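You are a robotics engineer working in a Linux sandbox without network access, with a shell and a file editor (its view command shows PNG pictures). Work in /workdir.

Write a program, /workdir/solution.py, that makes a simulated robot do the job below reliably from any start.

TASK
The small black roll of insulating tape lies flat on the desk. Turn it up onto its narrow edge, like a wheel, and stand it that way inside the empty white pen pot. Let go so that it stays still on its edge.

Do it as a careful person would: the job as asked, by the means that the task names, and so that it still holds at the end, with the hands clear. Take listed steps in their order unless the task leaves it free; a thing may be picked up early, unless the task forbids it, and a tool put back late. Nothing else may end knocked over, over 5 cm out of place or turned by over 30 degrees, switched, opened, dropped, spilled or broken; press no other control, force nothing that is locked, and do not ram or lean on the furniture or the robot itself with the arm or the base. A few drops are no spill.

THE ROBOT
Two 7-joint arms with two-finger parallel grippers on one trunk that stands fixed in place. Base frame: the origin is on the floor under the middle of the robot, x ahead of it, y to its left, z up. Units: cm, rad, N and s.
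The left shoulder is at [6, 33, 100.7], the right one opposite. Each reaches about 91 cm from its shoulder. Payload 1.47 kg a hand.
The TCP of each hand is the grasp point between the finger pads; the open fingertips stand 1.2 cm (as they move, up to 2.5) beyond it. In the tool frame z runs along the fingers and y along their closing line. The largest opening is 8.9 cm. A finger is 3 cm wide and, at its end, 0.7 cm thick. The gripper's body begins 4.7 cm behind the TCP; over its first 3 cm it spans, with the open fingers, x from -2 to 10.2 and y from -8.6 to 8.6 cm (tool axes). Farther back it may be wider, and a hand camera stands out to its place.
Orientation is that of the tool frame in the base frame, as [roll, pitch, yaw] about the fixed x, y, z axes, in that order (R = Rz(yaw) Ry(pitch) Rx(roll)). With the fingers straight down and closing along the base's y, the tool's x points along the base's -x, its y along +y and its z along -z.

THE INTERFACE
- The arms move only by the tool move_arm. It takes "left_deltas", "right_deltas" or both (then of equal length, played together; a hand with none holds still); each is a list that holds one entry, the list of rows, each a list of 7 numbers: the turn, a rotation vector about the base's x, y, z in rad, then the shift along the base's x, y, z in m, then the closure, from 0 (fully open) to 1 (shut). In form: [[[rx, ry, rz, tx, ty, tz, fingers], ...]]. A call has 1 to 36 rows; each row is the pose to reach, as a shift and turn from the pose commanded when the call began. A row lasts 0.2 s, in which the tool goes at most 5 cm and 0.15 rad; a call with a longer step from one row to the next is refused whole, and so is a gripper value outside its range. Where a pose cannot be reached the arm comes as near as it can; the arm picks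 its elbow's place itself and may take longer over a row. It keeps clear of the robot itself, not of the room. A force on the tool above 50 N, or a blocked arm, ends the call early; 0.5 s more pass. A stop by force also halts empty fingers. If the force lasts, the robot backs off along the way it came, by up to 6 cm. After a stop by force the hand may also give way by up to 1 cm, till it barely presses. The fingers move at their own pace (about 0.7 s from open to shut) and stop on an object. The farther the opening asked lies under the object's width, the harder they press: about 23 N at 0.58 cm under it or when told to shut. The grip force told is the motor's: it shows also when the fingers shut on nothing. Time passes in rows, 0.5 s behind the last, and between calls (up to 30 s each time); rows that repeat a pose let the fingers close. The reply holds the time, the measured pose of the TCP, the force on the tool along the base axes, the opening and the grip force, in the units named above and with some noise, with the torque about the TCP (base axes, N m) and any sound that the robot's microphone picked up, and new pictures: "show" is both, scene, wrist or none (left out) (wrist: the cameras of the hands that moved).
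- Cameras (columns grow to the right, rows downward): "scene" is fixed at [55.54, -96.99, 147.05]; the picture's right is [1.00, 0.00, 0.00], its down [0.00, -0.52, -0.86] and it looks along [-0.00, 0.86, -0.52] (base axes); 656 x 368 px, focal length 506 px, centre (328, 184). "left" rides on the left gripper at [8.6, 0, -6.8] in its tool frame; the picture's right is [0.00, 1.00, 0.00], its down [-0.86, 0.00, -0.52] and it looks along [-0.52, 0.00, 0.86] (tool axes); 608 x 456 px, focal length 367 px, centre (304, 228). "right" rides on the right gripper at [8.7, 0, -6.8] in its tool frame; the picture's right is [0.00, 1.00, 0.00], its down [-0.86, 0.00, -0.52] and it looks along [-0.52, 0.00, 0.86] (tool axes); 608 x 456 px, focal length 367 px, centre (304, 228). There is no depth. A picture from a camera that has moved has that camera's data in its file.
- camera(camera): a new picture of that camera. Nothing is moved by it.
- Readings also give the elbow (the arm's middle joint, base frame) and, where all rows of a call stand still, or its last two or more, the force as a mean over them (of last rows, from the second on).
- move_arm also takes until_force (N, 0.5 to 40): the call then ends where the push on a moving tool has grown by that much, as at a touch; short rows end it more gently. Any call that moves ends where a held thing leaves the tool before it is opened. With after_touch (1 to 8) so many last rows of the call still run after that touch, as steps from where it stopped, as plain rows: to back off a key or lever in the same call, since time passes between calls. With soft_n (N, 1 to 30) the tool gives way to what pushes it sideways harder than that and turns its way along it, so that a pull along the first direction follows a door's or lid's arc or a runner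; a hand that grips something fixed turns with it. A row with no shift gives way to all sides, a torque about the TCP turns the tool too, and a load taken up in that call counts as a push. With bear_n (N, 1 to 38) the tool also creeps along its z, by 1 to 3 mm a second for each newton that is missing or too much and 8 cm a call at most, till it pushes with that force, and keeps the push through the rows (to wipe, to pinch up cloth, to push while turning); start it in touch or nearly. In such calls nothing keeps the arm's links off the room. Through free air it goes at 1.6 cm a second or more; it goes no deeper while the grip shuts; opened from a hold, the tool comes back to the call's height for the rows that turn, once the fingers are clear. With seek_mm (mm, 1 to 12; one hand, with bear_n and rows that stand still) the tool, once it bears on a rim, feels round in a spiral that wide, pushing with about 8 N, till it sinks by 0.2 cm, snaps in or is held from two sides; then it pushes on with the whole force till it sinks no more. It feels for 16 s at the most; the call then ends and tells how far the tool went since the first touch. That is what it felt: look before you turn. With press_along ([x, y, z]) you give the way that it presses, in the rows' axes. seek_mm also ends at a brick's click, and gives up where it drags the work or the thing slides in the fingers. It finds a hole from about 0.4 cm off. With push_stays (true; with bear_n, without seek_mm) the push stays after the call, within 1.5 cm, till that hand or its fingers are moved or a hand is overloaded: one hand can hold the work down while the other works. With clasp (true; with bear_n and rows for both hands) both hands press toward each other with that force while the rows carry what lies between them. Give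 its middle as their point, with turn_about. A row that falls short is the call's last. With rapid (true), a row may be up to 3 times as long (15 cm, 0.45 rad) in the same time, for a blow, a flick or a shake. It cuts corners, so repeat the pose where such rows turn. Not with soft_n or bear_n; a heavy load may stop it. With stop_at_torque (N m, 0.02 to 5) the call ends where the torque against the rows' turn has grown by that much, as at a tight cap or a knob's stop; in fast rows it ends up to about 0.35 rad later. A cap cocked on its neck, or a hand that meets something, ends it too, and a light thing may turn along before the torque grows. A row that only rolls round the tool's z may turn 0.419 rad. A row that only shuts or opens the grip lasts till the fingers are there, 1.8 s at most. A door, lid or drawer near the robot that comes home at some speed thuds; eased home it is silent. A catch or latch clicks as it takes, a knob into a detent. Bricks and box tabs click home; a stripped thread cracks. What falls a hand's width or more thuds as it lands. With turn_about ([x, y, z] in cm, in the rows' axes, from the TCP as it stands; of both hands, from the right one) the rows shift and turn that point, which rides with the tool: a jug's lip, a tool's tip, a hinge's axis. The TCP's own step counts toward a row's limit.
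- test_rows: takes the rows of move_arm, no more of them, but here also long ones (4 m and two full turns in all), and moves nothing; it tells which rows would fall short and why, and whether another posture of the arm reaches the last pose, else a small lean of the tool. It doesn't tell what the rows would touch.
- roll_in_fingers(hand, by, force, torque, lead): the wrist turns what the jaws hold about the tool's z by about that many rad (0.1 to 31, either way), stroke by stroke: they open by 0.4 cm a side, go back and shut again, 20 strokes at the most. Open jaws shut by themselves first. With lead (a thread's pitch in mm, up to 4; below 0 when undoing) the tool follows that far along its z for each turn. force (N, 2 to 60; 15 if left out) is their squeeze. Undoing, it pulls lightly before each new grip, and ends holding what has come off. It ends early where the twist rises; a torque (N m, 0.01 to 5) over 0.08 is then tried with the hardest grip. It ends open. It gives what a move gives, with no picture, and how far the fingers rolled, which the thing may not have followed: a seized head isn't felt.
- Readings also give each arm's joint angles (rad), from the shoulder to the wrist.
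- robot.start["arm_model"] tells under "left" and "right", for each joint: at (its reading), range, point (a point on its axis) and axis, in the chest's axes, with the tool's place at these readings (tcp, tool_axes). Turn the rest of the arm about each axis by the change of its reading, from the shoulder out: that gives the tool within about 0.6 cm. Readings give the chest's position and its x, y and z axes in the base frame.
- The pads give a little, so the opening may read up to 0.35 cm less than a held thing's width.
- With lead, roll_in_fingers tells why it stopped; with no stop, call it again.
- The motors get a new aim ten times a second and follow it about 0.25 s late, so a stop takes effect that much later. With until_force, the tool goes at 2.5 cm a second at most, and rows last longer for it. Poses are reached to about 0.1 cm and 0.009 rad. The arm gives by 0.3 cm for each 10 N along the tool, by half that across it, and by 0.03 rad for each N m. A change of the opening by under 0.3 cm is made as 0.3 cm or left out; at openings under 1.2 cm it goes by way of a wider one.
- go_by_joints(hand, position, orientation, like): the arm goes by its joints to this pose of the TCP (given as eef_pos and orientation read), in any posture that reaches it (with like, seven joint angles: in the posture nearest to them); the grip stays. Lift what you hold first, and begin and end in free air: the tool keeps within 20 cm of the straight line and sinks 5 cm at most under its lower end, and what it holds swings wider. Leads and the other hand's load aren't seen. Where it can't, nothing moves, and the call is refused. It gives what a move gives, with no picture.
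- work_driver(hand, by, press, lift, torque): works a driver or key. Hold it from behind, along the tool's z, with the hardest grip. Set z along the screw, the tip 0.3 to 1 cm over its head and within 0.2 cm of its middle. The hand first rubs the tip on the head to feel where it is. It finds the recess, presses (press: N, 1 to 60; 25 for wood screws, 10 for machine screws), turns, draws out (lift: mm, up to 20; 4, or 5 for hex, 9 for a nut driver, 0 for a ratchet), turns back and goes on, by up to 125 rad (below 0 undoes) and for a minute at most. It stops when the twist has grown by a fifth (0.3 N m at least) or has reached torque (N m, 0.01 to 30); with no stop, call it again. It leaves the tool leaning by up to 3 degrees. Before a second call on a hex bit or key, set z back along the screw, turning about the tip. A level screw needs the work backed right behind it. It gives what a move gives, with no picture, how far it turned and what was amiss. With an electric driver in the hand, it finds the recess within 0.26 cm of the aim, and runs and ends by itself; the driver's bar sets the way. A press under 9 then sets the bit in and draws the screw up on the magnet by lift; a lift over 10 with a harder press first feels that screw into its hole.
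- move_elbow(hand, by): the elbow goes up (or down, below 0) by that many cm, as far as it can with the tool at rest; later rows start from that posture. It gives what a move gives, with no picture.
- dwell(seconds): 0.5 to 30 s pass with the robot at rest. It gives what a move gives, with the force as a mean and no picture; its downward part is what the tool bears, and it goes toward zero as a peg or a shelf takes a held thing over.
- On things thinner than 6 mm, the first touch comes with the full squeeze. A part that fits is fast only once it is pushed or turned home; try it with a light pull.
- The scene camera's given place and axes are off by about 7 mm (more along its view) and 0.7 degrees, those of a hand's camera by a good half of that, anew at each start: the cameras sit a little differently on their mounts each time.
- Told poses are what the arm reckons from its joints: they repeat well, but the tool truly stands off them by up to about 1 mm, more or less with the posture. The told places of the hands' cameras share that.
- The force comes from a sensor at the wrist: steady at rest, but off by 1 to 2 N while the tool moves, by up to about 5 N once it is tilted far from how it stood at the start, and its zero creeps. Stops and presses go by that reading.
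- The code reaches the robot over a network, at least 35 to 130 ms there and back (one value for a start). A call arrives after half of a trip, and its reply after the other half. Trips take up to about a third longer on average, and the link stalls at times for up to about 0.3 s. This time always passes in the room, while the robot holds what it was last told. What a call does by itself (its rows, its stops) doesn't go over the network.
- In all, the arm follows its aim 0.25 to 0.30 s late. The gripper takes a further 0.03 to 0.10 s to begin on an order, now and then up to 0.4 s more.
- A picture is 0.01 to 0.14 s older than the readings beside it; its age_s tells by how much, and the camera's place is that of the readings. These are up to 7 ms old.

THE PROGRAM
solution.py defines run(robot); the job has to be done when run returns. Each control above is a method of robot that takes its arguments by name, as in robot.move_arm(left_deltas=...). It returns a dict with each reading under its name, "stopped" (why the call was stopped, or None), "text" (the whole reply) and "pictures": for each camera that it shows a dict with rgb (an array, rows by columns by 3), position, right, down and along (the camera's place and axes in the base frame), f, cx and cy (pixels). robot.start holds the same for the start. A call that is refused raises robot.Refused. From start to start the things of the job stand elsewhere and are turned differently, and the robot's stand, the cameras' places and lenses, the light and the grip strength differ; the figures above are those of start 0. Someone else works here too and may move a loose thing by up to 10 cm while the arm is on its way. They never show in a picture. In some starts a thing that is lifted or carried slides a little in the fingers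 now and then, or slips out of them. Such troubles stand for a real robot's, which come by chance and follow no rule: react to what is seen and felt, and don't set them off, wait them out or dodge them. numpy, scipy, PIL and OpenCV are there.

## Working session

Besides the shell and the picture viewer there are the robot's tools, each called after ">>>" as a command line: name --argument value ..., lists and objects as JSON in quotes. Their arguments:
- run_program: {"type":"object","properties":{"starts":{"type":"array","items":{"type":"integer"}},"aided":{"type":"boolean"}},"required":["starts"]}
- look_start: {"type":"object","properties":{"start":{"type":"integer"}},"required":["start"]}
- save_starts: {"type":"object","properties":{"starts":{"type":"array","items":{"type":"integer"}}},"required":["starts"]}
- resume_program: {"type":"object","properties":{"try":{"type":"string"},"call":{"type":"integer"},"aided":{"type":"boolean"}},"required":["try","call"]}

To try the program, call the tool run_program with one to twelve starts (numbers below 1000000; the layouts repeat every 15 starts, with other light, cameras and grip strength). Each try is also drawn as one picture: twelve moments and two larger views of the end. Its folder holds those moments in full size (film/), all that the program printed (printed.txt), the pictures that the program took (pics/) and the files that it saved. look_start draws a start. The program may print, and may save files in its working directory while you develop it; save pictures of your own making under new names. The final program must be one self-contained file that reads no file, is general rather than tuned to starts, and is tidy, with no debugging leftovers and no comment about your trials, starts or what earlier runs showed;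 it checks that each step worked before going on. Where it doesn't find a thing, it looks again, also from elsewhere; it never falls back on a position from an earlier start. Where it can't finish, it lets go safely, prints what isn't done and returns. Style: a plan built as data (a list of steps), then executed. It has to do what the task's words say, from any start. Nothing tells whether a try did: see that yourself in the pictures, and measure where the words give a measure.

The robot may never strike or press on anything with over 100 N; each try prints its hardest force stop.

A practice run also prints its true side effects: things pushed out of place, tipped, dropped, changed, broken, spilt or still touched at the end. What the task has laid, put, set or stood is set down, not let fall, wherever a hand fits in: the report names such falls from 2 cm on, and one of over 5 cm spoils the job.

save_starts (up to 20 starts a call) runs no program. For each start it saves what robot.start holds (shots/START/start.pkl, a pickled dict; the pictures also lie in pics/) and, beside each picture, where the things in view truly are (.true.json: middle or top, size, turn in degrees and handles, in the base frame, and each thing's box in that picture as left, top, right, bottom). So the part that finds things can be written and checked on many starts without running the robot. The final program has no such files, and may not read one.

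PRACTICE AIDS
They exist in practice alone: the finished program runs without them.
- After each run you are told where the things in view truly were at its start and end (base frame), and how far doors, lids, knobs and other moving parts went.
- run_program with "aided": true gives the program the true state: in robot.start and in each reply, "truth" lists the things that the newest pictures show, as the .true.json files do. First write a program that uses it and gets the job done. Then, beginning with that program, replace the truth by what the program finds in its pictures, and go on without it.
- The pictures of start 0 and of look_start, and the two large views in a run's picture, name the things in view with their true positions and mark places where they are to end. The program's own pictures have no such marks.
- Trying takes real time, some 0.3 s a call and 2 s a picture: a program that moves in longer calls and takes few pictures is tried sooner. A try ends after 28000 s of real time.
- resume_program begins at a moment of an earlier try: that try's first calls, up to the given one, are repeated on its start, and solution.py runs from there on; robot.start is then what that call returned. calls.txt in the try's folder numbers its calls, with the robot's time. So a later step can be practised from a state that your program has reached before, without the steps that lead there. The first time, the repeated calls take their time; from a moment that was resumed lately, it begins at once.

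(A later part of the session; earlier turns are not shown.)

```bash
cd /workdir; cat dev/p2_vision.py
```

```text
# ---------------------------------------------------------------- pictures

class View:
    """One picture with its camera; `hands` holds (pose, opening) of each hand at that moment."""

    def __init__(self, name, picture, hands):
        self.name, self.hands = name, hands
        self.rgb = cv2.GaussianBlur(np.asarray(picture["rgb"], np.float32), (0, 0), 0.7)
        self.red, self.white = self.rgb[..., 0], self.rgb.min(2)
        self.told_position = np.array(picture["position"], float)
        self.told_axes = np.array([picture["right"], picture["down"], picture["along"]], float)
        self.f, self.middle = picture["f"], np.array([picture["cx"], picture["cy"]]) - 0.5
        self.mount(np.zeros(6))

    def mount(self, error):
        """Correct the told camera by a shift and a turn in its own axes."""
        self.position = self.told_position + error[:3] @ self.told_axes
        self.axes = Rotation.from_rotvec(error[3:]).as_matrix().T @ self.told_axes
        return self

    def from_hand(self, hand):
        """The same view with that hand's tool frame in place of the base frame."""
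        p, R = self.hands[hand][0]
        view = copy(self)
        view.position, view.told_position = (self.position - p) @ R, (self.told_position - p) @ R
        view.axes, view.told_axes = self.axes @ R, self.told_axes @ R
        view.hands = {name: (Pose((pose.p - p) @ R, R.T @ pose.R), opening)
                      for name, (pose, opening) in self.hands.items()}
        return view

    def project(self, points):
        local = (points - self.position) @ self.axes.T
        return self.middle + self.f * local[..., :2] / np.maximum(local[..., 2:], 1e-3)

    def ray(self, pixels):
        flat = (np.asarray(pixels) - self.middle) / self.f
        return unit(flat @ self.axes[:2] + self.axes[2])

    def sample(self, image, points):
        return read(image, self.project(points))

    def sees(self, points):
        """Which points lie in the picture and behind neither hand."""
        seen = np.isfinite(self.sample(self.red, points))
        for name, (pose, opening) in self.hands.items():
            boxes = np.sort(hand_boxes(opening)[:8 if name == self.name else None], 2) + [-0.1, 0.1]
            eye, rays = (self.position - pose.p) @ pose.R, (points - self.position) @ pose.R + 1e-9
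            spans = np.sort((boxes - eye[:, None]) / rays[..., None, :, None], -1)
            enter, leave = spans[..., 0].max(-1), spans[..., 1].min(-1)
            seen &= ~((enter < leave) & (enter < 1.1) & (leave > 0)).any(-1)
        return seen


def read(image, pixels):
    """The image's values at the pixels; NaN outside it."""
    return ndimage.map_coordinates(image, [pixels[..., 1], pixels[..., 0]], order=1, cval=np.nan)


def bare_desk(view, samples):
    """A mask of the pixels with the desk's colour, which is learnt at the sample points."""
    logs = np.log(cv2.GaussianBlur(view.rgb, (0, 0), 1.0) + 8)
    layers = [logs[..., 0] - logs[..., 2], logs[..., 0] - logs[..., 1], logs[..., 0]]
    learnt = np.array([view.sample(layer, samples) for layer in layers])
    learnt = learnt[:, (learnt[0] > 0.15) & (learnt[2] > np.log(110))]
    if learnt.shape[1] < 15:
        return np.zeros(logs.shape[:2], np.float32)
    warmth, redness, light = np.median(learnt, 1)
    mask = ((layers[0] > 0.55 * warmth) & (layers[0] < warmth + 0.4) & (layers[2] > light - 0.5)
            & (np.abs(layers[1] - layers[0] * redness / warmth) < 0.07))
    mask = cv2.morphologyEx(mask.astype(np.uint8), cv2.MORPH_CLOSE, np.ones((2, 2), np.uint8))
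    return cv2.morphologyEx(mask, cv2.MORPH_OPEN, np.ones((9, 9), np.uint8)).astype(np.float32)


# ---------------------------------------------------------------- fitting outlines

def edge(points, along, brighter):
    """Edge samples as rows of (point, direction of the edge, direction toward its brighter side)."""
    return np.stack(np.broadcast_arrays(points, along, brighter), 1)


def in_sight(view, parts):
    edges = np.vstack(parts)
    return edges[view.sees(edges[:, 0])]


def match_edges(view, image, edges, reach):
    """For each edge sample: its point, its normal in the picture, and offset and contrast of the edge found."""
    points, along, brighter = np.moveaxis(edges, 1, 0)
    pixels = view.project(points)
    normals = unit(view.project(points + 0.01 * along) - pixels) @ [[0, 1], [-1, 0]]
    normals *= np.sign(((view.project(points + 0.01 * brighter) - pixels) * normals).sum(1))[:, None]
    offsets = np.arange(-reach - 1.5, reach + 1.6, 0.5)
    profile = read(image, pixels[:, None] + offsets[:, None] * normals[:, None])
    rise, offsets = np.nan_to_num(profile[:, 4:] - profile[:, :-4]), offsets[2:-2]
    peak = 1 + np.argmax((rise * np.exp(-0.5 * (offsets / reach) ** 2))[:, 1:-1], 1)
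    before, at, after = (rise[np.arange(len(peak)), peak + k] for k in (-1, 0, 1))
    between = np.clip(0.25 * (after - before) / np.maximum(2 * at - before - after, 1e-3), -0.5, 0.5)
    return points, normals, offsets[peak] + between, at


def best_shift(outline, frame, views, limit, step):
    """The frame, shifted to where its outline best parts dark from bright."""
    shifts = np.array(list(product(np.arange(-limit, limit + step / 2, step), repeat=3)))
    contrast = -5 * norm(shifts)
    for view in views:
        edges = outline(frame, view)
        if len(edges):
            points, _, out = np.moveaxis(edges[::1 + len(edges) // 28], 1, 0)
            bright, dark = (view.sample(view.red, points + shifts[:, None] + gap * step * out) for gap in (0.7, -0.7))
            contrast += np.clip(np.nan_to_num(bright - dark), -10, 50).mean(1) / len(views)
    return Pose(frame.p + shifts[np.argmax(contrast)], frame.R)


def align(outline, frame, views, layer, spread, reaches, faint=4):
    """Move a frame till its outline lies on the views' edges; gives it and the share that does.

    `spread` is the doubt about the frame given: three shifts (cm) and three turns (rad).
    Each round looks for edges within its reach (px) whose contrast is above `faint`.
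    """
    first, stiffness, share = frame, 1 / np.array(spread, float) ** 2, 0.0
    for reach in reaches:
        rates, offsets, weights = [], [], []
        for view in views:
            points, normals, found, contrast = match_edges(view, getattr(view, layer), outline(frame, view), reach)
            motions = list(np.eye(3)) + [np.cross(axis, points - frame.p) for axis in np.eye(3)]
            rates.append(np.column_stack([
                ((view.project(points + 1e-4 * motion) - view.project(points)) * normals).sum(1) / 1e-4
                for motion in motions]))
            offsets.append(found)
            weights.append(np.clip((contrast - faint) / 16, 0, 1))
        rates, offsets, weights = np.vstack(rates), np.hstack(offsets), np.hstack(weights)
        if weights.sum() < 10:
            return frame, 0.0
        moved = np.append(frame.p - first.p, turn_between(first.R, frame.R))
        step = np.zeros(6)
        for tolerance in np.geomspace(reach, 0.5, 6):
            trust = weights / (1 + ((offsets - rates @ step) / tolerance) ** 2) ** 2
            step = np.linalg.solve(rates.T * trust @ rates + np.diag(stiffness),
                                   rates.T @ (trust * offsets) - stiffness * moved)
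        frame = Pose(frame.p + step[:3], Rotation.from_rotvec(step[3:]).as_matrix() @ frame.R)
        share = np.mean((np.abs(offsets - rates @ step) < 1.2) & (weights > 0.2))
    return frame, share


def drum_outline(centre, axis, radius, width, eye, count):
    """The silhouette of a short cylinder that is darker than what lies round it."""
    radial = spokes(axis, count)
    side_shows = radial @ (eye - centre) > radius
    parts = []
    for face in (axis, -axis):
        rim = edge(centre + width / 2 * face + radius * radial, np.cross(axis, radial), radial + face)
        parts.append(rim[side_shows != (face @ (eye - centre) > width / 2)])
    toward = (eye - centre) - axis * (axis @ (eye - centre))
    if norm(toward) > 2 * radius:
        for sign in (1, -1):
            out = turn(axis, sign * np.degrees(np.arccos(radius / norm(toward)))) @ unit(toward)
            parts.append(edge(centre + radius * out + np.outer(np.linspace(-0.4, 0.4, 10) * width, axis), axis, out))
    return np.vstack(parts)


# ---------------------------------------------------------------- the hand cameras' mounts

# Straight edges of a finger's silhouette: two ends (from the middle of the pad's tip) and the way out.
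FINGER_EDGES = [((-1.0, 0.0, -0.10), (1.0, 0.0, -0.10), (0, -1, 1)),
                ((-1.50, 0.0, -3.0), (-1.50, 0.0, -0.7), (-1, -1, 0)),
                ((1.60, 0.65, -1.4), (1.60, 0.65, -0.6), (1, 1, 0)),
                ((1.475, 0.28, -0.17), (1.475, 0.58, -0.17), (1, 0, 1))]


def finger_outline(frame, view):
    opening = view.hands[view.name][1]
    tip = np.array([0, opening / 2, fingertip(opening)])
    finger = np.vstack([edge(tip + np.linspace(a, b, 10), np.subtract(b, a), out) for a, b, out in FINGER_EDGES])
    both = np.vstack([finger, finger * [1, -1, 1]])
    both[:, 0] -= view.position
    both = both @ frame.R.T
    both[:, 0] += frame.p
    return both


def find_mount(views):
    """How a hand's camera truly sits, from where its fingers show; None if they don't stand out."""
    views = [view.from_hand(view.name).mount(np.zeros(6)) for view in views]
    told = Pose(views[-1].position, np.eye(3))
    frame, share = align(finger_outline, best_shift(finger_outline, told, views, 1.4, 0.1), views, "red",
                         [1.0] * 3 + [0.006] * 3, (6, 3, 2, 2), faint=35)
    if share < 0.3:
        return None
    axes = views[-1].axes
    return np.append(axes @ frame.R.T @ (told.p - frame.p), -axes @ turn_between(told.R, frame.R))


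# ---------------------------------------------------------------- finding the roll

def roll_outline(frame, view):
    axis = frame.R[:, 2]
    parts = [drum_outline(frame.p, axis, ROLL_RADIUS, ROLL_WIDTH, view.position, 72)]
    face, radial = axis * np.sign(axis @ (view.position - frame.p)), spokes(axis, 72)
    middle = frame.p + ROLL_WIDTH / 2 * face
    if face @ unit(view.position - middle) > 0.25:
        parts.append(edge(middle + CORE_RADIUS * radial, np.cross(axis, radial), -radial))
    return in_sight(view, parts)


def fit_roll(roll, views, spread, reaches=(5, 3, 2)):
    across = spokes(roll.axis, 4)
    frame = Pose(roll.centre, np.column_stack([across[0], across[1], roll.axis]))
    frame, share = align(roll_outline, frame, views, "red", spread, reaches)
    return Roll(frame.p, frame.R[:, 2]), share


def shows_roll(view, roll):
    """Whether the view has a pale core in a dark ring where that roll's face would be."""
    face, radial = roll.axis * np.sign(roll.axis @ (view.position - roll.centre)), spokes(roll.axis, 36)
    rings = [roll.centre + ROLL_WIDTH / 2 * face + radius * radial
             for radius in ((CORE_RADIUS + HOLE_RADIUS) / 2, CORE_RADIUS + 0.4, ROLL_RADIUS - 0.4)]
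    core, inner, outer = (view.sample(view.red, ring) for ring in rings)
    seen = view.sees(rings[0]) & view.sees(rings[2])
    return seen.mean() > 0.45 and np.mean((core > 1.15 * np.maximum(inner, outer) + 10)[seen]) > 0.75


def core_sightings(view):
    """Pale ellipses on dark ground, each as the face's centre and its two possible normals."""
    found = []
    for level in range(45, 210, 15):
        contours = cv2.findContours((view.red > level).astype(np.uint8), cv2.RETR_LIST, cv2.CHAIN_APPROX_NONE)[0]
        for contour in contours:
            if not 24 <= len(contour) <= 900 or cv2.contourArea(contour, True) > 0:
                continue
            hull = cv2.convexHull(contour)
            if len(hull) < 8:
                continue
            middle, (short, long), angle = cv2.fitEllipse(hull)
            if short < max(5, 0.3 * long) or abs(cv2.contourArea(hull) / (np.pi / 4 * short * long) - 1) > 0.12:
                continue
            round_it = spokes(UP, 24)[:, :2] * [short / 2 + 0.3, long / 2 + 0.3] @ turn(UP, angle)[:2, :2].T
            pale, dark = (read(view.red, middle + scale * round_it) for scale in (0.9, 1.25))
            if np.mean(pale > 1.2 * dark + 12) < 0.75:
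                continue
            rays = view.ray(middle + round_it)
            ray = unit(rays.mean(0))
            spreads, directions = np.linalg.eigh(np.cov(rays.T, bias=True))
            centre = view.position + ray * CORE_RADIUS / np.sqrt(2 * spreads[2])
            slant = np.degrees(np.arccos(np.sqrt(spreads[1] / spreads[2])))
            if all(norm(centre - other) > 0.05 * norm(centre - view.position) for other, _ in found):
                found.append((centre, [turn(directions[:, 2], sign * slant) @ -ray for sign in (1, -1)]))
    return found


def at_height(view, point, height):
    """Where the camera's ray through the point has that height."""
    ray = point - view.position
    return view.position + ray * (height - view.position[2]) / ray[2]


def find_roll(views, desk=None):
    """The roll, lying or (once the desk's height is known) standing; None if no view shows it."""
    guesses = []
    for view in views:
        for face, normals in core_sightings(view):
            top = face if desk is None else at_height(view, face, desk + ROLL_WIDTH)
            guesses.append((view, Roll(top - ROLL_WIDTH / 2 * UP, UP)))
            for normal in [] if desk is None else normals:
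                axis = unit(normal * [1, 1, 0] + 1e-6 * np.eye(3)[0])
                guesses.append((view, Roll(at_height(view, face, desk + ROLL_RADIUS) - ROLL_WIDTH / 2 * axis, axis)))
    spread, found = [9, 9, 9 if desk is None else 0.3, 1e-4, 1e-4, 0.5], []
    for view, guess in guesses:
        roll, share = fit_roll(guess, [view], spread)
        if share > 0.65 and shows_roll(view, roll):
            found.append((share * np.sqrt(view.f / norm(roll.centre - view.position)), view, roll))
    if not found:
        return None
    roll = max(found, key=lambda entry: entry[0])[2]
    agreeing = [view for view in views
                if any(view is other and norm(seen.centre - roll.centre) < 5 for _, other, seen in found)]
    return fit_roll(roll, trusted(agreeing), spread)[0]


def trusted(views):
    """The hands' views, which are the more exact ones, if there are any."""
    return [view for view in views if view.name in HANDS] or views


# ---------------------------------------------------------------- finding the pot

def pot_outline(frame, view):
    """The edges of the white band round the pot's mouth."""
    band, radial = frame.p + (POT_HEIGHT - POT_BAND / 2) * UP, spokes(UP, 90)
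    far = np.where(radial @ (view.position - band) < POT_RADIUS, 1.0, -1.0)[:, None] * UP
    along = np.cross(UP, radial)
    return in_sight(view, [edge(band + POT_RADIUS * radial + POT_BAND / 2 * far, along, -radial - far),
                           edge(band + POT_MOUTH * radial - POT_BAND / 2 * far, along, radial + far)])


def pot_likeness(view, feet):
    """For each place: how much a white hoop shows at the pot's height, over a white floor."""
    size = int(1.6 * view.f / np.median(norm(feet - view.position))) | 1
    hoops = cv2.morphologyEx(view.white, cv2.MORPH_TOPHAT, cv2.getStructuringElement(cv2.MORPH_ELLIPSE, (size, size)))
    whiteness = (np.clip((view.white / (view.rgb.max(2) + 1) - 0.7) / 0.12, 0, 1)
                 * np.clip((view.white - 100) / 50, 0, 1))
    rim = feet[:, None] + (POT_HEIGHT - POT_BAND / 2) * UP + (POT_RADIUS + POT_MOUTH) / 2 * spokes(UP, 20)
    floor = feet[:, None] + POT_FLOOR * UP + np.vstack([radius * spokes(UP, 6) for radius in (1.5, 3.2)])
    return (np.nan_to_num(view.sample(np.clip(hoops / 25, 0, 1) * whiteness, rim)).mean(1)
            * np.nan_to_num(view.sample(whiteness, floor)).mean(1))


def find_pot(views, desk, near=None):
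    """The middle of the pot's foot; None if no view shows it."""
    low, high = ((35, -55), (105, 55)) if near is None else (near[:2] - 14, near[:2] + 14)
    grid = np.mgrid[low[0]:high[0]:0.3, low[1]:high[1]:0.3].reshape(2, -1).T
    feet = np.column_stack([grid, np.full(len(grid), desk)])
    spread, found = [3, 3, 0.1, 1e-4, 1e-4, 1e-4], []
    for view in views:
        likeness = pot_likeness(view, feet)
        frame, share = align(pot_outline, Pose(feet[np.argmax(likeness)], np.eye(3)), [view], "white", spread, (4, 2, 2))
        if likeness.max() > 0.3 and share > 0.45:
            found.append((share * likeness.max() * (2 if view.name in HANDS else 1), view, frame))
    if not found:
        return None
    frame = max(found, key=lambda entry: entry[0])[2]
    agreeing = [view for _, view, other in found if norm(other.p - frame.p) < 1.5]
    return align(pot_outline, frame, trusted(agreeing), "white", spread, (3, 2))[0].p
```

```bash
cd /workdir; cat dev/p3_room.py dev/p4_plan.py dev/p5_rig.py
```

```text
# ---------------------------------------------------------------- free space

class Room:
    """What stands on the desk, carved from the pictures: space in front of bare desk is empty."""

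    ORIGIN = np.array([25.0, -70.0])
    SHAPE = (95, 140, 45)
    CLUTTER_HEIGHT = 19
    OVERHANG = 4.0

    def __init__(self, views, desk, known):
        """`known` lists (centre, radius) of things that are not to count as clutter."""
        self.desk = desk
        cells = np.moveaxis(np.indices(self.SHAPE[:2] + (self.CLUTTER_HEIGHT,)), 0, -1)
        cells = cells + np.append(self.ORIGIN, desk)
        around = np.vstack([np.append(centre[:2], desk) + (radius + gap) * spokes(UP, 24)
                            for centre, radius in known for gap in (2, 4, 6)])
        empty = np.zeros(cells.shape[:3], bool)
        for view in views:
            empty |= view.sample(bare_desk(view, around), cells) > 0.9
        top = cells[:, :, 0, :2]
        bare = empty[:, :, 0].copy()
        for centre, radius in known:
            bare |= norm(top - centre[:2]) < radius + 2.5
        bare = ndimage.binary_opening(bare, iterations=2)
        labels = ndimage.label(bare)[0]
        bare = np.isin(labels, [labels[tuple(self.index(centre[:2]).astype(int))] for centre, _ in known])
        before_desk = np.cumsum(bare, 0) == 0
        covered = ndimage.binary_opening(~bare & ~before_desk, np.ones((2, 2)))
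        filled = np.zeros(self.SHAPE, bool)
        near_clutter = ndimage.distance_transform_edt(~covered) <= self.OVERHANG
        filled[:, :, :self.CLUTTER_HEIGHT] = ~empty & near_clutter[..., None]
        # Chair backs may stand before the desk, so that space counts as filled up to their height.
        filled[ndimage.distance_transform_edt(before_desk) > 3, :12] = True
        self.distance = ndimage.distance_transform_edt(~filled) - 0.5
        self.bare_radius = ndimage.distance_transform_edt(bare)

    def index(self, points):
        corner = np.append(self.ORIGIN, self.desk)[:points.shape[-1]]
        return np.moveaxis(points - corner, -1, 0)

    def bare_round(self, points):
        """The radius of bare desk under the points."""
        return ndimage.map_coordinates(self.bare_radius, self.index(points[..., :2]), order=1)

    def gap(self, points, pot):
        """Distance from the points to the clutter and, if one is given, to the pot."""
        gap = ndimage.map_coordinates(self.distance, self.index(points), order=1, mode="nearest")
        if pot is not None:
            beside = norm(points[..., :2] - pot[:2]) - POT_RADIUS
            above = points[..., 2] - self.desk - POT_HEIGHT
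            outside = np.hypot(np.maximum(beside, 0), np.maximum(above, 0))
            gap = np.minimum(gap, outside + np.minimum(np.maximum(beside, above), 0))
        return gap

    def clearance(self, arm, joints, opening, pot, held=None):
        """The least gap round hand, forearm and held roll; only the fingers may near the desk."""
        tool, pivots, _ = arm.forward(joints)
        boxes = hand_boxes(opening)
        front, body = box_points(boxes[:4]), box_points(boxes[4:])
        if held is not None:
            front = np.vstack([front, held.centre + (ROLL_RADIUS + 0.5) * spokes(held.axis, 12)])
        front, body, wrist = (tool.p[:, None] + part @ np.swapaxes(tool.R, 1, 2)
                              for part in (front, body, np.outer([-21, -26], UP)))
        forearm = pivots[:, 4:5] + np.linspace(0, 0.6, 4)[:, None] * (pivots[:, 3:4] - pivots[:, 4:5])
        links = np.concatenate([wrist, forearm], 1)
        return np.minimum.reduce([self.gap(front, pot).min(1), self.gap(body, pot).min(1),
                                  self.gap(links, pot).min(1) - 6.0,
                                  body[..., 2].min(1) - self.desk + 0.5,
                                  links[..., 2].min(1) - self.desk - 6.0])


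# ---------------------------------------------------------------- choice of poses

Choice = namedtuple("Choice", "merit hand pose")
Meeting = namedtuple("Meeting", "giver taker")

HOVER = 7.0                                   # over a grasp, for the last look
POT_HOVER = POT_HEIGHT - POT_FLOOR + 2.0      # over the pose at the pot's floor
STAND_OFF = 5.0                               # of the taking hand before and after the handover


def rate(room, arm, stages, opening, pot, held=None):
    """Merit of candidates that pass through all stages (stacked poses); -inf where one can't be used."""
    solved = [arm.solve(stage) for stage in stages]
    slack = np.min([slack for _, slack in solved], 0)
    wound = np.ptp([joints[:, 6] for joints, _ in solved], axis=0) > 2.0
    usable = (slack > 0.08) & ~wound
    gap = np.full(len(slack), -np.inf)
    if usable.any():
        gap[usable] = np.min([room.clearance(arm, joints[usable], opening, pot, held)
                              for joints, _ in solved], 0)
    merit = np.minimum(gap, 1.5) * 2 + np.minimum(gap, 3.5) + 5 * np.minimum(slack, 0.35)
    return np.where(gap > 0.3, merit - 0.15 * np.abs(solved[0][0][:, 6]), -np.inf)


def best(hand, poses, merit):
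    index = int(np.argmax(merit))
    return Choice(merit[index], hand, Pose(poses.p[index], poses.R[index]))


def flat_grasp(roll, heading, lean):
    """The pose whose pads close across the lying roll's diameter, just clear of the desk."""
    R = leaning(heading, lean)
    corner = (roll.centre + (0.2 - ROLL_WIDTH / 2) * UP
              - 1.5 * (1 - lean / 55) * turn(UP, heading)[:, 0])
    return Pose(corner + R @ [1.5, 0, -fingertip(2 * ROLL_RADIUS)], R)


def choose_pick(room, arms, hand, roll, pot):
    options = list(product(range(-180, 180, 8), range(20, 51, 5)))
    poses = stacked([flat_grasp(roll, *option) for option in options])
    merit = rate(room, arms[hand], [poses, raised(poses, HOVER), raised(poses, 14)], PICK_OPENING, pot)
    heading, lean = np.array(options).T
    return best(hand, poses, merit - 0.02 * np.abs(lean - 25) - 0.012 * np.abs(heading + 75 * SIDE[hand]))


def face_hold(lean):
    """Where the roll sits in a hand that is to enter the pot with that lean."""
    drop = POT_HEIGHT - POT_FLOOR - ROLL_RADIUS + GRIP_RESERVE
    below_neck = np.array([0.02 * lean, 0, -drop])
    return Roll(leaning(0, lean).T @ below_neck - NECK * UP, np.array([0.0, 1.0, 0.0]))


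def in_pot(pot, held, R):
    """The pose with these axes in which the held roll stands on the middle of the pot's floor."""
    return Pose(pot + (POT_FLOOR + ROLL_RADIUS) * UP - R @ held.centre, R)


def lean_of(R):
    return np.degrees(np.arcsin(R[..., 2, 0]))


def neck_offset(pot, poses):
    """How far from the pot's axis the fingers pass through its mouth."""
    along = (pot[2] + POT_HEIGHT - poses.p[..., 2]) / poses.R[..., 2, 2]
    return norm((poses.p + along[..., None] * poses.R[..., 2] - pot)[..., :2])


def choose_entry(room, arms, hand, pot, held=None):
    """The pose at the pot's floor, for the roll as it is held or else as it had best be held."""
    options = list(product(range(-180, 180, 10), range(-24, 25, 3)))
    poses = stacked([in_pot(pot, held or face_hold(lean), leaning(heading, lean))
                     for heading, lean in options])
    merit = rate(room, arms[hand], [poses, raised(poses, POT_HOVER + 1)], RELEASE_OPENING, None)
    offset = neck_offset(pot, poses)
    merit += 1.5 * np.abs(poses.R[:, 1, 1]) - 0.06 * np.abs(lean_of(poses.R)) - 3 * offset ** 2
    return best(hand, poses, np.where(offset < 0.8, merit, -np.inf))


def taking_pose(roll, outward, hold, flip):
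    """The pose that holds the roll as `hold`, by the part of its rim that points `outward`."""
    across = flip * roll.axis
    inward = unit(hold.centre - (fingertip(ROLL_WIDTH) - 1.5) * UP)
    R = (np.column_stack([-outward, across, np.cross(-outward, across)])
         @ np.array([inward, hold.axis, np.cross(inward, hold.axis)]))
    return Pose(roll.centre - R @ hold.centre, R)


def free_side(pose, roll):
    """The way from the roll's centre to the part of its rim that the giving hand leaves free."""
    outward = unit(np.cross(pose.R[:, 1], roll.axis))
    return outward * np.sign(outward @ pose.R[:, 0])


def choose_meeting(room, arms, giver, held, hold, pot):
    """Where the hands meet: low over bare desk, with the roll's free side tipped up to the taker."""
    spots = np.array(list(product(np.arange(48.0, 85, 3), np.arange(-15.0, 16, 5))))
    spots = spots[np.argsort(-np.minimum(room.bare_round(spots), 9) + 0.05 * spots[:, 0])[:18]]
    identity = Pose(np.zeros(3), np.eye(3))
    face = held.axis * -np.sign(held.axis[2])
    side = free_side(identity, held)
    level = np.array([side, np.cross(face, side), face])
    giving, taking, centres = [], [], []
    for spot, height, swing, tip, flip in product(spots, (8, 12, 16, 22), (-20, 0, 20), (30, 45), (1, -1)):
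        R = turn(UP, swing - 90 * SIDE[giver]) @ turn([0, 1, 0], -tip) @ level
        centres.append(np.append(spot, room.desk + height))
        giving.append(Pose(centres[-1] - R @ held.centre, R))
        taking.append(taking_pose(to_base(giving[-1], held), R @ side, hold, flip))
    giving, taking, centres = stacked(giving), stacked(taking), np.array(centres)
    merit = (rate(room, arms[giver], [giving], FULL_OPENING, pot, held)
             + rate(room, arms[OTHER[giver]], [taking, backed(taking, STAND_OFF)], FACE_OPENING, pot))
    open_desk = np.minimum(room.bare_round(centres), norm(centres[:, :2] - pot[:2]) - POT_RADIUS)
    merit += 0.4 * np.minimum(open_desk, 10) - 0.15 * centres[:, 2]
    merit += np.minimum(-giving.R[:, 2, 2], -taking.R[:, 2, 2]) * 3
    return Meeting(best(giver, giving, merit), best(OTHER[giver], taking, merit))


# ---------------------------------------------------------------- the robot

class Rig:
    """Moves and pictures, with the latest readings."""

    def __init__(self, robot):
        self.robot, self.readings = robot, robot.start
        self.arms = {hand: Arm(robot.start, hand) for hand in HANDS}
        self.asked = {hand: self.opening(hand) for hand in HANDS}
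        self.mounts = {name: np.zeros(6) for name in HANDS + ("scene",)}
        self.tool_in_camera = {}
        for hand in HANDS:
            view, tool = View(hand, robot.start["pictures"][hand], {}), self.pose(hand)
            self.tool_in_camera[hand] = Pose(view.axes @ (tool.p - view.position), view.axes @ tool.R)

    def pose(self, hand):
        return Pose(np.array(self.readings[hand + "_eef_pos"], float),
                    Rotation.from_euler("xyz", self.readings[hand + "_orientation"]).as_matrix())

    def opening(self, hand):
        return self.readings[hand + "_opening"]

    def joints(self, hand):
        return np.array(self.readings[hand + "_joint angles"], float)

    def view(self, name, picture):
        view = View(name, picture, {hand: (self.pose(hand), self.opening(hand)) for hand in HANDS})
        if name in HANDS:
            p, R = self.tool_in_camera[name]
            view.hands[name] = (Pose(view.position + p @ view.axes, view.axes.T @ R), self.opening(name))
        return view.mount(self.mounts[name])

    def look(self, name):
        return self.view(name, self.robot.camera(camera=name)["pictures"][name])

    def follow(self, hand, poses, **options):
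        """Run through the poses, one a row; tells whether the hand got through without a stop."""
        closure = float(np.clip(1 - self.asked[hand] / FULL_OPENING, 0, 1))
        while poses:
            start, rows = self.pose(hand), []
            while poses and len(rows) < 36 and (not rows or norm(np.array(rows[-1][:3])) < 2.8):
                pose, poses = poses[0], poses[1:]
                rows.append(turn_between(start.R, pose.R).tolist()
                            + ((pose.p - start.p) / 100).tolist() + [closure])
            self.readings = self.robot.move_arm(**{hand + "_deltas": [rows]}, **options)
            if self.readings["stopped"]:
                return False
        return True

    def straight(self, hand, goal, step=1.5, **options):
        start = self.pose(hand)
        rotation = turn_between(start.R, goal.R)
        shares = eased(max(norm(goal.p - start.p) / step, norm(rotation) / 0.1))
        return self.follow(hand, [Pose(start.p + share * (goal.p - start.p),
                                       Rotation.from_rotvec(share * rotation).as_matrix() @ start.R)
                                  for share in shares], **options)

    def swing(self, hand, way, step):
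        """Follow a finely sampled way (stacked poses), easing in and out."""
        lengths = np.maximum(norm(np.diff(way.p, axis=0)) / step,
                             norm(turn_between(way.R[:-1], way.R[1:])) / 0.12)
        marks = np.append(0, np.cumsum(lengths + 1e-6))
        stops = np.minimum(eased(marks[-1]) * marks[-1], marks[-1])
        turns = Slerp(marks, Rotation.from_matrix(way.R))(stops).as_matrix()
        places = np.column_stack([np.interp(stops, marks, way.p[:, k]) for k in range(3)])
        return self.follow(hand, [Pose(p, R) for p, R in zip(places, turns)])

    def fingers(self, hand, opening):
        self.asked[hand] = opening
        self.follow(hand, [self.pose(hand)] * 3)

    def elbow_up(self, hand, pose):
        """Go to the pose by the joints, into the posture that all poses are chosen for."""
        self.readings = self.robot.go_by_joints(
            hand=hand, position=pose.p.tolist(),
            orientation=Rotation.from_matrix(pose.R).as_euler("xyz").tolist(),
            like=self.arms[hand].solve(pose)[0][0].tolist())

    def is_at(self, hand, goal, within=0.4):
        pose = self.pose(hand)
        return norm(pose.p - goal.p) < within and norm(turn_between(pose.R, goal.R)) < within / 10


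def eased(rows):
    """Shares of a way, one a row, that start and end gently and never exceed 1 / rows a row."""
    count = int(np.ceil(rows)) + 3
    speeds = np.minimum(np.minimum(np.arange(1, count + 1), np.arange(count, 0, -1)) / 4, 1)
    return np.cumsum(speeds) / speeds.sum()


def find_way(room, arm, start, goal, opening, pot, held=None):
    """The way to the goal with the least lift that keeps well clear, else the clearest one."""
    ways = []
    for lift, arrival in sorted(product((0, 4, 8, 13, 18), repeat=2), key=sum):
        corners = stacked([start, raised(start, lift), raised(goal, arrival), goal])
        joints, slack = arm.solve(corners)
        if (lift and slack[1] < 0) or (arrival and slack[2] < 0):
            continue
        counts = np.abs(np.diff(joints, axis=0)).max(1) / 0.05 + norm(np.diff(corners.p, axis=0)) / 3 + 2
        path, line = (np.vstack([np.linspace(a, b, int(n)) for a, b, n in zip(ends, ends[1:], counts)])
                      for ends in (joints, corners.p))
        way = arm.forward(path)[0]
        line_path, slack = arm.solve(Pose(line, way.R))
        if slack.min() > 0 and np.abs(np.diff(line_path, axis=0)).max() < 0.3:
            path, way = line_path, Pose(line, way.R)
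        gaps = room.clearance(arm, path, opening, pot, held)
        sag = min(start.p[2], goal.p[2], room.desk + 10) - way.p[:, 2].min()
        ways.append((min(gaps.min(), 4 - sag), way))
        if ways[-1][0] >= min(2.5, gaps[0] - 0.3, gaps[-1] - 0.3):
            break
    return max(ways, key=lambda entry: entry[0])
```

```bash
cd /workdir; cat dev/dbg.py dev/aided_main.py dev/cal_main.py dev/data.py dev/t_cal.py dev/t_start.py dev/sh.py
```

```text
# ---- development instrumentation
import pickle as _pk, time as _time
_SHOTS=[]; _TAG=['start']
_oview=Rig.view
def _look(self,name):
    r=self.robot.camera(camera=name)
    self.truth=r.get('truth')
    return self.view(name,r['pictures'][name])
def _view(self,name,picture):
    v=_oview(self,name,picture)
    _SHOTS.append(dict(tag=_TAG[0],name=name,pic=picture,hands={h:((x[0].p,x[0].R),x[1]) for h,x in v.hands.items()},truth=getattr(self,'truth',self.robot.start.get('truth')),mount=self.mounts[name].copy(),time=self.readings['time']))
    v.idx=len(_SHOTS)-1
    return v
Rig.look=_look; Rig.view=_view
_ofollow=Rig.follow
_LOG=open('moves.txt','w')
def _follow(self,hand,poses,**o):
    ok=_ofollow(self,hand,poses,**o); r=self.readings; p=self.pose(hand)
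    tr={t['name'][:3]:(t['centre'],t['tilt']) for t in r.get('truth') or [] if t['name'] in('insulating tape','pen pot') and 'centre' in t}
    extra=[l for l in r['text'].split('\n') if not l.startswith(('time','left_','right_','chest','stops so','left joints','right joints'))]
    print(_TAG[0],hand[0],'t',r['time'],p.p,'err',np.round(p.p-poses[-1].p,2),round(float(norm(turn_between(p.R,poses[-1].R))),3),'w',self.opening(hand),r[hand+'_gripper_force'],'F',r[hand+'_force'],'q',np.round(self.joints(hand),1).tolist(),tr,extra,file=_LOG,flush=True)
    return ok
Rig.follow=_follow
_orun=run
def run(robot):
    try: _orun(robot)
    finally: _pk.dump(_SHOTS,open('shots.pkl','wb'))
def run(robot):
    rig=Rig(robot); arms=rig.arms
    st={}
    def upd(tr):
        for t in tr or []:
            if 'centre' in t and t['name']=='insulating tape': st['roll']=Roll(np.array(t['centre'])+[0,0,0.05*(t['centre'][2]==76.9)],UP)
            if 'centre' in t and t['name']=='pen pot': st['pot']=np.array(t['centre'][:2]+[76.])
            if 'top' in t and t['name']=='pen pot': st['pot']=np.array(t['top'][:2]+[76.])
    def look(n):
        v=rig.look(n); upd(rig.truth); return v
    def tag(s): _TAG[0]=s
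    upd(robot.start['truth'])
    views=[rig.view(n,p) for n,p in robot.start['pictures'].items()]
    M=(st['roll'].centre+st['pot'])/2
    tag('survey'); park={}
    for h in sorted(HANDS,key=lambda h:-SIDE[h]*M[1]):
        park[h]=Pose(np.array([min(M[0]+2,74),np.clip(M[1],-6,6)+16*SIDE[h],104.]),leaning(0,33))
        rig.elbow_up(h,park[h])
    views+=[look(h) for h in HANDS]
    room=Room(views,76.,[(st['roll'].centre,ROLL_RADIUS),(st['pot'],POT_RADIUS)])
    def travel(h,goal,held=None,step=3.5):
        gap,way=find_way(room,arms[h],rig.pose(h),goal,rig.opening(h),st['pot'],held)
        print(_TAG[0],'way gap',round(gap,1),'top',round(way.p[:,2].max(),1)); rig.swing(h,way,step)
    for attempt in range(3):
        t0=_time.time()
        opts=[(choose_pick(room,arms,h,st['roll'],st['pot']),choose_entry(room,arms,OTHER[h],st['pot'])) for h in HANDS]
        pick,entry=max(opts,key=lambda o:o[0].merit+o[1].merit)
        print([(round(a.merit,1),round(b.merit,1)) for a,b in opts],pick.hand,lean_of(pick.pose.R),lean_of(entry.pose.R),_time.time()-t0)
        A,B=pick.hand,entry.hand
        tag('park'); travel(B,Pose(np.array([58,30*SIDE[B],104.]),leaning(-30*SIDE[B],33)))
        old=st['roll'].centre
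        tag('hover'); rig.asked[A]=PICK_OPENING; travel(A,raised(pick.pose,HOVER)); look(A)
        if norm(st['roll'].centre-old)<0.3: break
        print('MOVED',old,st['roll'].centre)
    tag('down'); rig.straight(A,pick.pose,step=0.5,until_force=6); look(A)
    tag('grip'); rig.fingers(A,0); look(A)
    held=to_tool(rig.pose(A),st['roll']); print('held',held)
    tag('lift'); rig.straight(A,raised(pick.pose,HOVER)); look(A)
    hold=face_hold(lean_of(entry.pose.R)); t0=_time.time()
    m=choose_meeting(room,arms,A,held,hold,st['pot']); print('meet',m.giver.merit,m.giver.pose.p,_time.time()-t0)
    tag('offer'); travel(A,m.giver.pose,held,2.5)
    rig.asked[B]=FACE_OPENING; travel(B,backed(m.taker.pose,STAND_OFF)); look(A); look(B)
    print('held',to_tool(rig.pose(A),st['roll']).centre)
    if rig.opening(A)<5: print('LOST'); return
    goal=Pose(st['roll'].centre-m.taker.pose.R@hold.centre,m.taker.pose.R)
    tag('reach'); rig.straight(B,goal,step=0.5,until_force=5); look(A)
    tag('take'); rig.fingers(B,0); rig.fingers(A,FULL_OPENING)
    tag('part'); rig.straight(B,backed(goal,STAND_OFF)); look(A); look(B)
    held=Roll(to_tool(rig.pose(B),st['roll']).centre,hold.axis); print('hold',hold.centre,held.centre)
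    tag('watch'); travel(A,Pose(np.array([st['pot'][0]-6,st['pot'][1]+22*SIDE[A],96.]),leaning(-75*SIDE[A],65)))
    entry=choose_entry(room,arms,B,st['pot'],held)
    tag('over'); travel(B,raised(entry.pose,POT_HOVER),held,2.5); look(B); look(A)
    held=Roll(to_tool(rig.pose(B),st['roll']).centre,hold.axis); print('hold',held.centre)
    if rig.opening(B)<1: print('LOST'); return
    goal=in_pot(st['pot'],held,entry.pose.R)
    tag('in'); rig.straight(B,raised(goal,POT_HOVER)); rig.straight(B,raised(goal,1),step=0.5,until_force=4); look(B)
    rig.straight(B,raised(goal,-0.25),step=0.1,until_force=2)
    tag('release'); rig.fingers(B,RELEASE_OPENING); look(B)
    tag('out'); rig.straight(B,raised(goal,POT_HOVER),step=1); rig.fingers(B,FULL_OPENING); look(B); look(A)
def run(robot):
    rig=Rig(robot)
    def get(tr,name): return np.array([t['centre'] for t in tr if t['name']==name and 'centre' in t][0])
    T=get(robot.start['truth'],'insulating tape'); P=get(robot.start['truth'],'pen pot')
    park={h:Pose(np.array([58,30*SIDE[h],104.]),leaning(-30*SIDE[h],33)) for h in HANDS}
    for h in HANDS: rig.elbow_up(h,park[h])
    cam=np.array([8.6,0,-6.8]); al=np.array([-0.45,0,0.893])
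    for h in HANDS:
        s=-SIDE[h]
        for tag,X,lst in (('pot',P+[0,0,5],((0,30,26,8.9),(70,25,19,6.2),(150,-5,19,8.9),(-60,10,20,3.4))),('roll',T,((20,35,30,8.9),(60,40,20,8.9),(10,20,15,7.8),(-20,35,22,2.0)))):
            _TAG[0]=tag
            for k,(hd,ln,d,w) in enumerate(lst):
                R=leaning(s*hd,ln); g=Pose(X-R@(cam+al*d),R)
                if rig.arms[h].solve(g)[1][0]<0: continue
                try: rig.elbow_up(h,g)
                except robot.Refused as e: print('refused',h,tag,k); continue
                rig.fingers(h,w); rig.look(h)
        rig.straight(h,raised(rig.pose(h),12))
        rig.straight(h,Pose(np.array([66,-s*14,97.]),leaning(s*85,60)),step=3); q=rig.joints(h); p=rig.pose(h); t=rig.readings['time']; e=rig.readings[h+'_elbow']
        rig.readings=robot.move_elbow(hand=h,by=15)
        print(h,np.round(q,1),e[2],np.round(rig.joints(h),1),rig.readings[h+'_elbow'][2],np.round(rig.pose(h).p-p.p,2),round(rig.readings['time']-t,1),rig.readings['stopped'])
        rig.elbow_up(h,park[h])
import pickle,glob,json,os
os.system('cat /workdir/dev/p[0-5]_*.py > /workdir/dev/lib.py')
from lib import *
import lib
from mont import mont
np.set_printoptions(precision=2,suppress=True,linewidth=200)
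def tr(truth):
    o={}
    for t in truth or []:
        if t['name']=='insulating tape' and 'centre' in t:
            o['roll']=np.array(t['centre'])+[0,0,0.05*(t['centre'][2]==76.9)]; o['tilt']=t['tilt']
        if t['name']=='pen pot': o['pot']=np.array((t.get('centre') or t['top'])[:2]+[76.])
    return o
def load_run(d,mounted=False):
    V=[]; tic={}
    for s in pickle.load(open(d+'/shots.pkl','rb')):
        v=View(s['name'],s['pic'],{h:(Pose(*x[0]),x[1]) for h,x in s['hands'].items()}); v.tag=s['tag']; v.truth=tr(s['truth']); V.append(v)
        if v.name in HANDS:
            t=v.hands[v.name][0]; p,R=tic.setdefault(v.name,(v.axes@(t.p-v.position),v.axes@t.R))
            v.hands[v.name]=(Pose(v.position+p@v.axes,v.axes.T@R),v.hands[v.name][1])
        if mounted: v.mount(s['mount'])
    return V
def load_start(i):
    s=pickle.load(open(f'/workdir/shots/{i}/start.pkl','rb'))
    class R: start=s
    rig=Rig(R); V=[rig.view(n,p) for n,p in s['pictures'].items()]
    T=sum([json.load(open(f'/workdir/shots/{i}/pics/000_{c}.true.json'))['things'] for c in ('scene','left','right')],[])
    for v in V: v.truth=tr(T); v.tag='start'
    return rig,V
def draw(v,edges,k=1):
    im=cv2.resize(v.rgb.astype('u1'),None,fx=k,fy=k,interpolation=cv2.INTER_CUBIC)
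    for p in v.project(edges[:,0]):
        if np.abs(p).max()<3000: cv2.circle(im,tuple(int(round(x)) for x in (p+.5)*k-.5),1,(0,255,0),-1)
    return im
from data import *
import sys
for d in sorted(glob.glob(sys.argv[1])):
    V=load_run(d); print(d)
    for h in HANDS:
        vs=[v for v in V if v.name==h and v.tag in('start','survey')]
        m=find_mount(vs); print(' ',h,None if m is None else (m[:3],np.degrees(m[3:])))
        if m is None: continue
        for v in V:
            if v.name==h: v.mount(m)
        for v in V:
            if v.name!=h: continue
            o=''
            if v.tag in('start','survey','hover','down') and 'roll' in v.truth:
                r=find_roll([v]); o+=' roll '+str(None if r is None else r.centre-v.truth['roll'])
            if v.tag in('start','survey','over','out') and 'pot' in v.truth:
                p=find_pot([v],76.,v.truth['pot']); o+=' pot '+str(None if p is None else p-v.truth['pot'])
            if o: print('     ',v.tag,o)
from data import *
import time,sys
for i in eval(sys.argv[1]):
    rig,V=load_start(i); t0=time.time()
    r=find_roll(V); T=V[0].truth
    per=[None if (x:=find_roll([v])) is None else round(float(norm(x.centre-T['roll'])),1) for v in V]
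    p=find_pot(V,76. if r is None else r.centre[2]-.95)
    perp=[None if (x:=find_pot([v],76.)) is None else round(float(norm(x-T['pot'])),1) for v in V]
    print(i,None if r is None else r.centre-T['roll'],per,None if p is None else p-T['pot'],perp,round(time.time()-t0,1))
import pickle,sys,glob,cv2,numpy as np
from mont import mont
d=glob.glob(f'runs/{int(sys.argv[1]):03d}_*')[0]
S=pickle.load(open(d+'/shots.pkl','rb'))
sel=eval(sys.argv[2]) if len(sys.argv)>2 else range(3,len(S))
ims=[]
for i in sel:
    im=S[i]['pic']['rgb'].copy(); cv2.putText(im,f"{i} {S[i]['tag']} {S[i]['name']}",(5,25),0,.8,(0,255,0),2); ims.append(im)
mont(ims,'v.png',4,float(sys.argv[3]) if len(sys.argv)>3 else .6)
```

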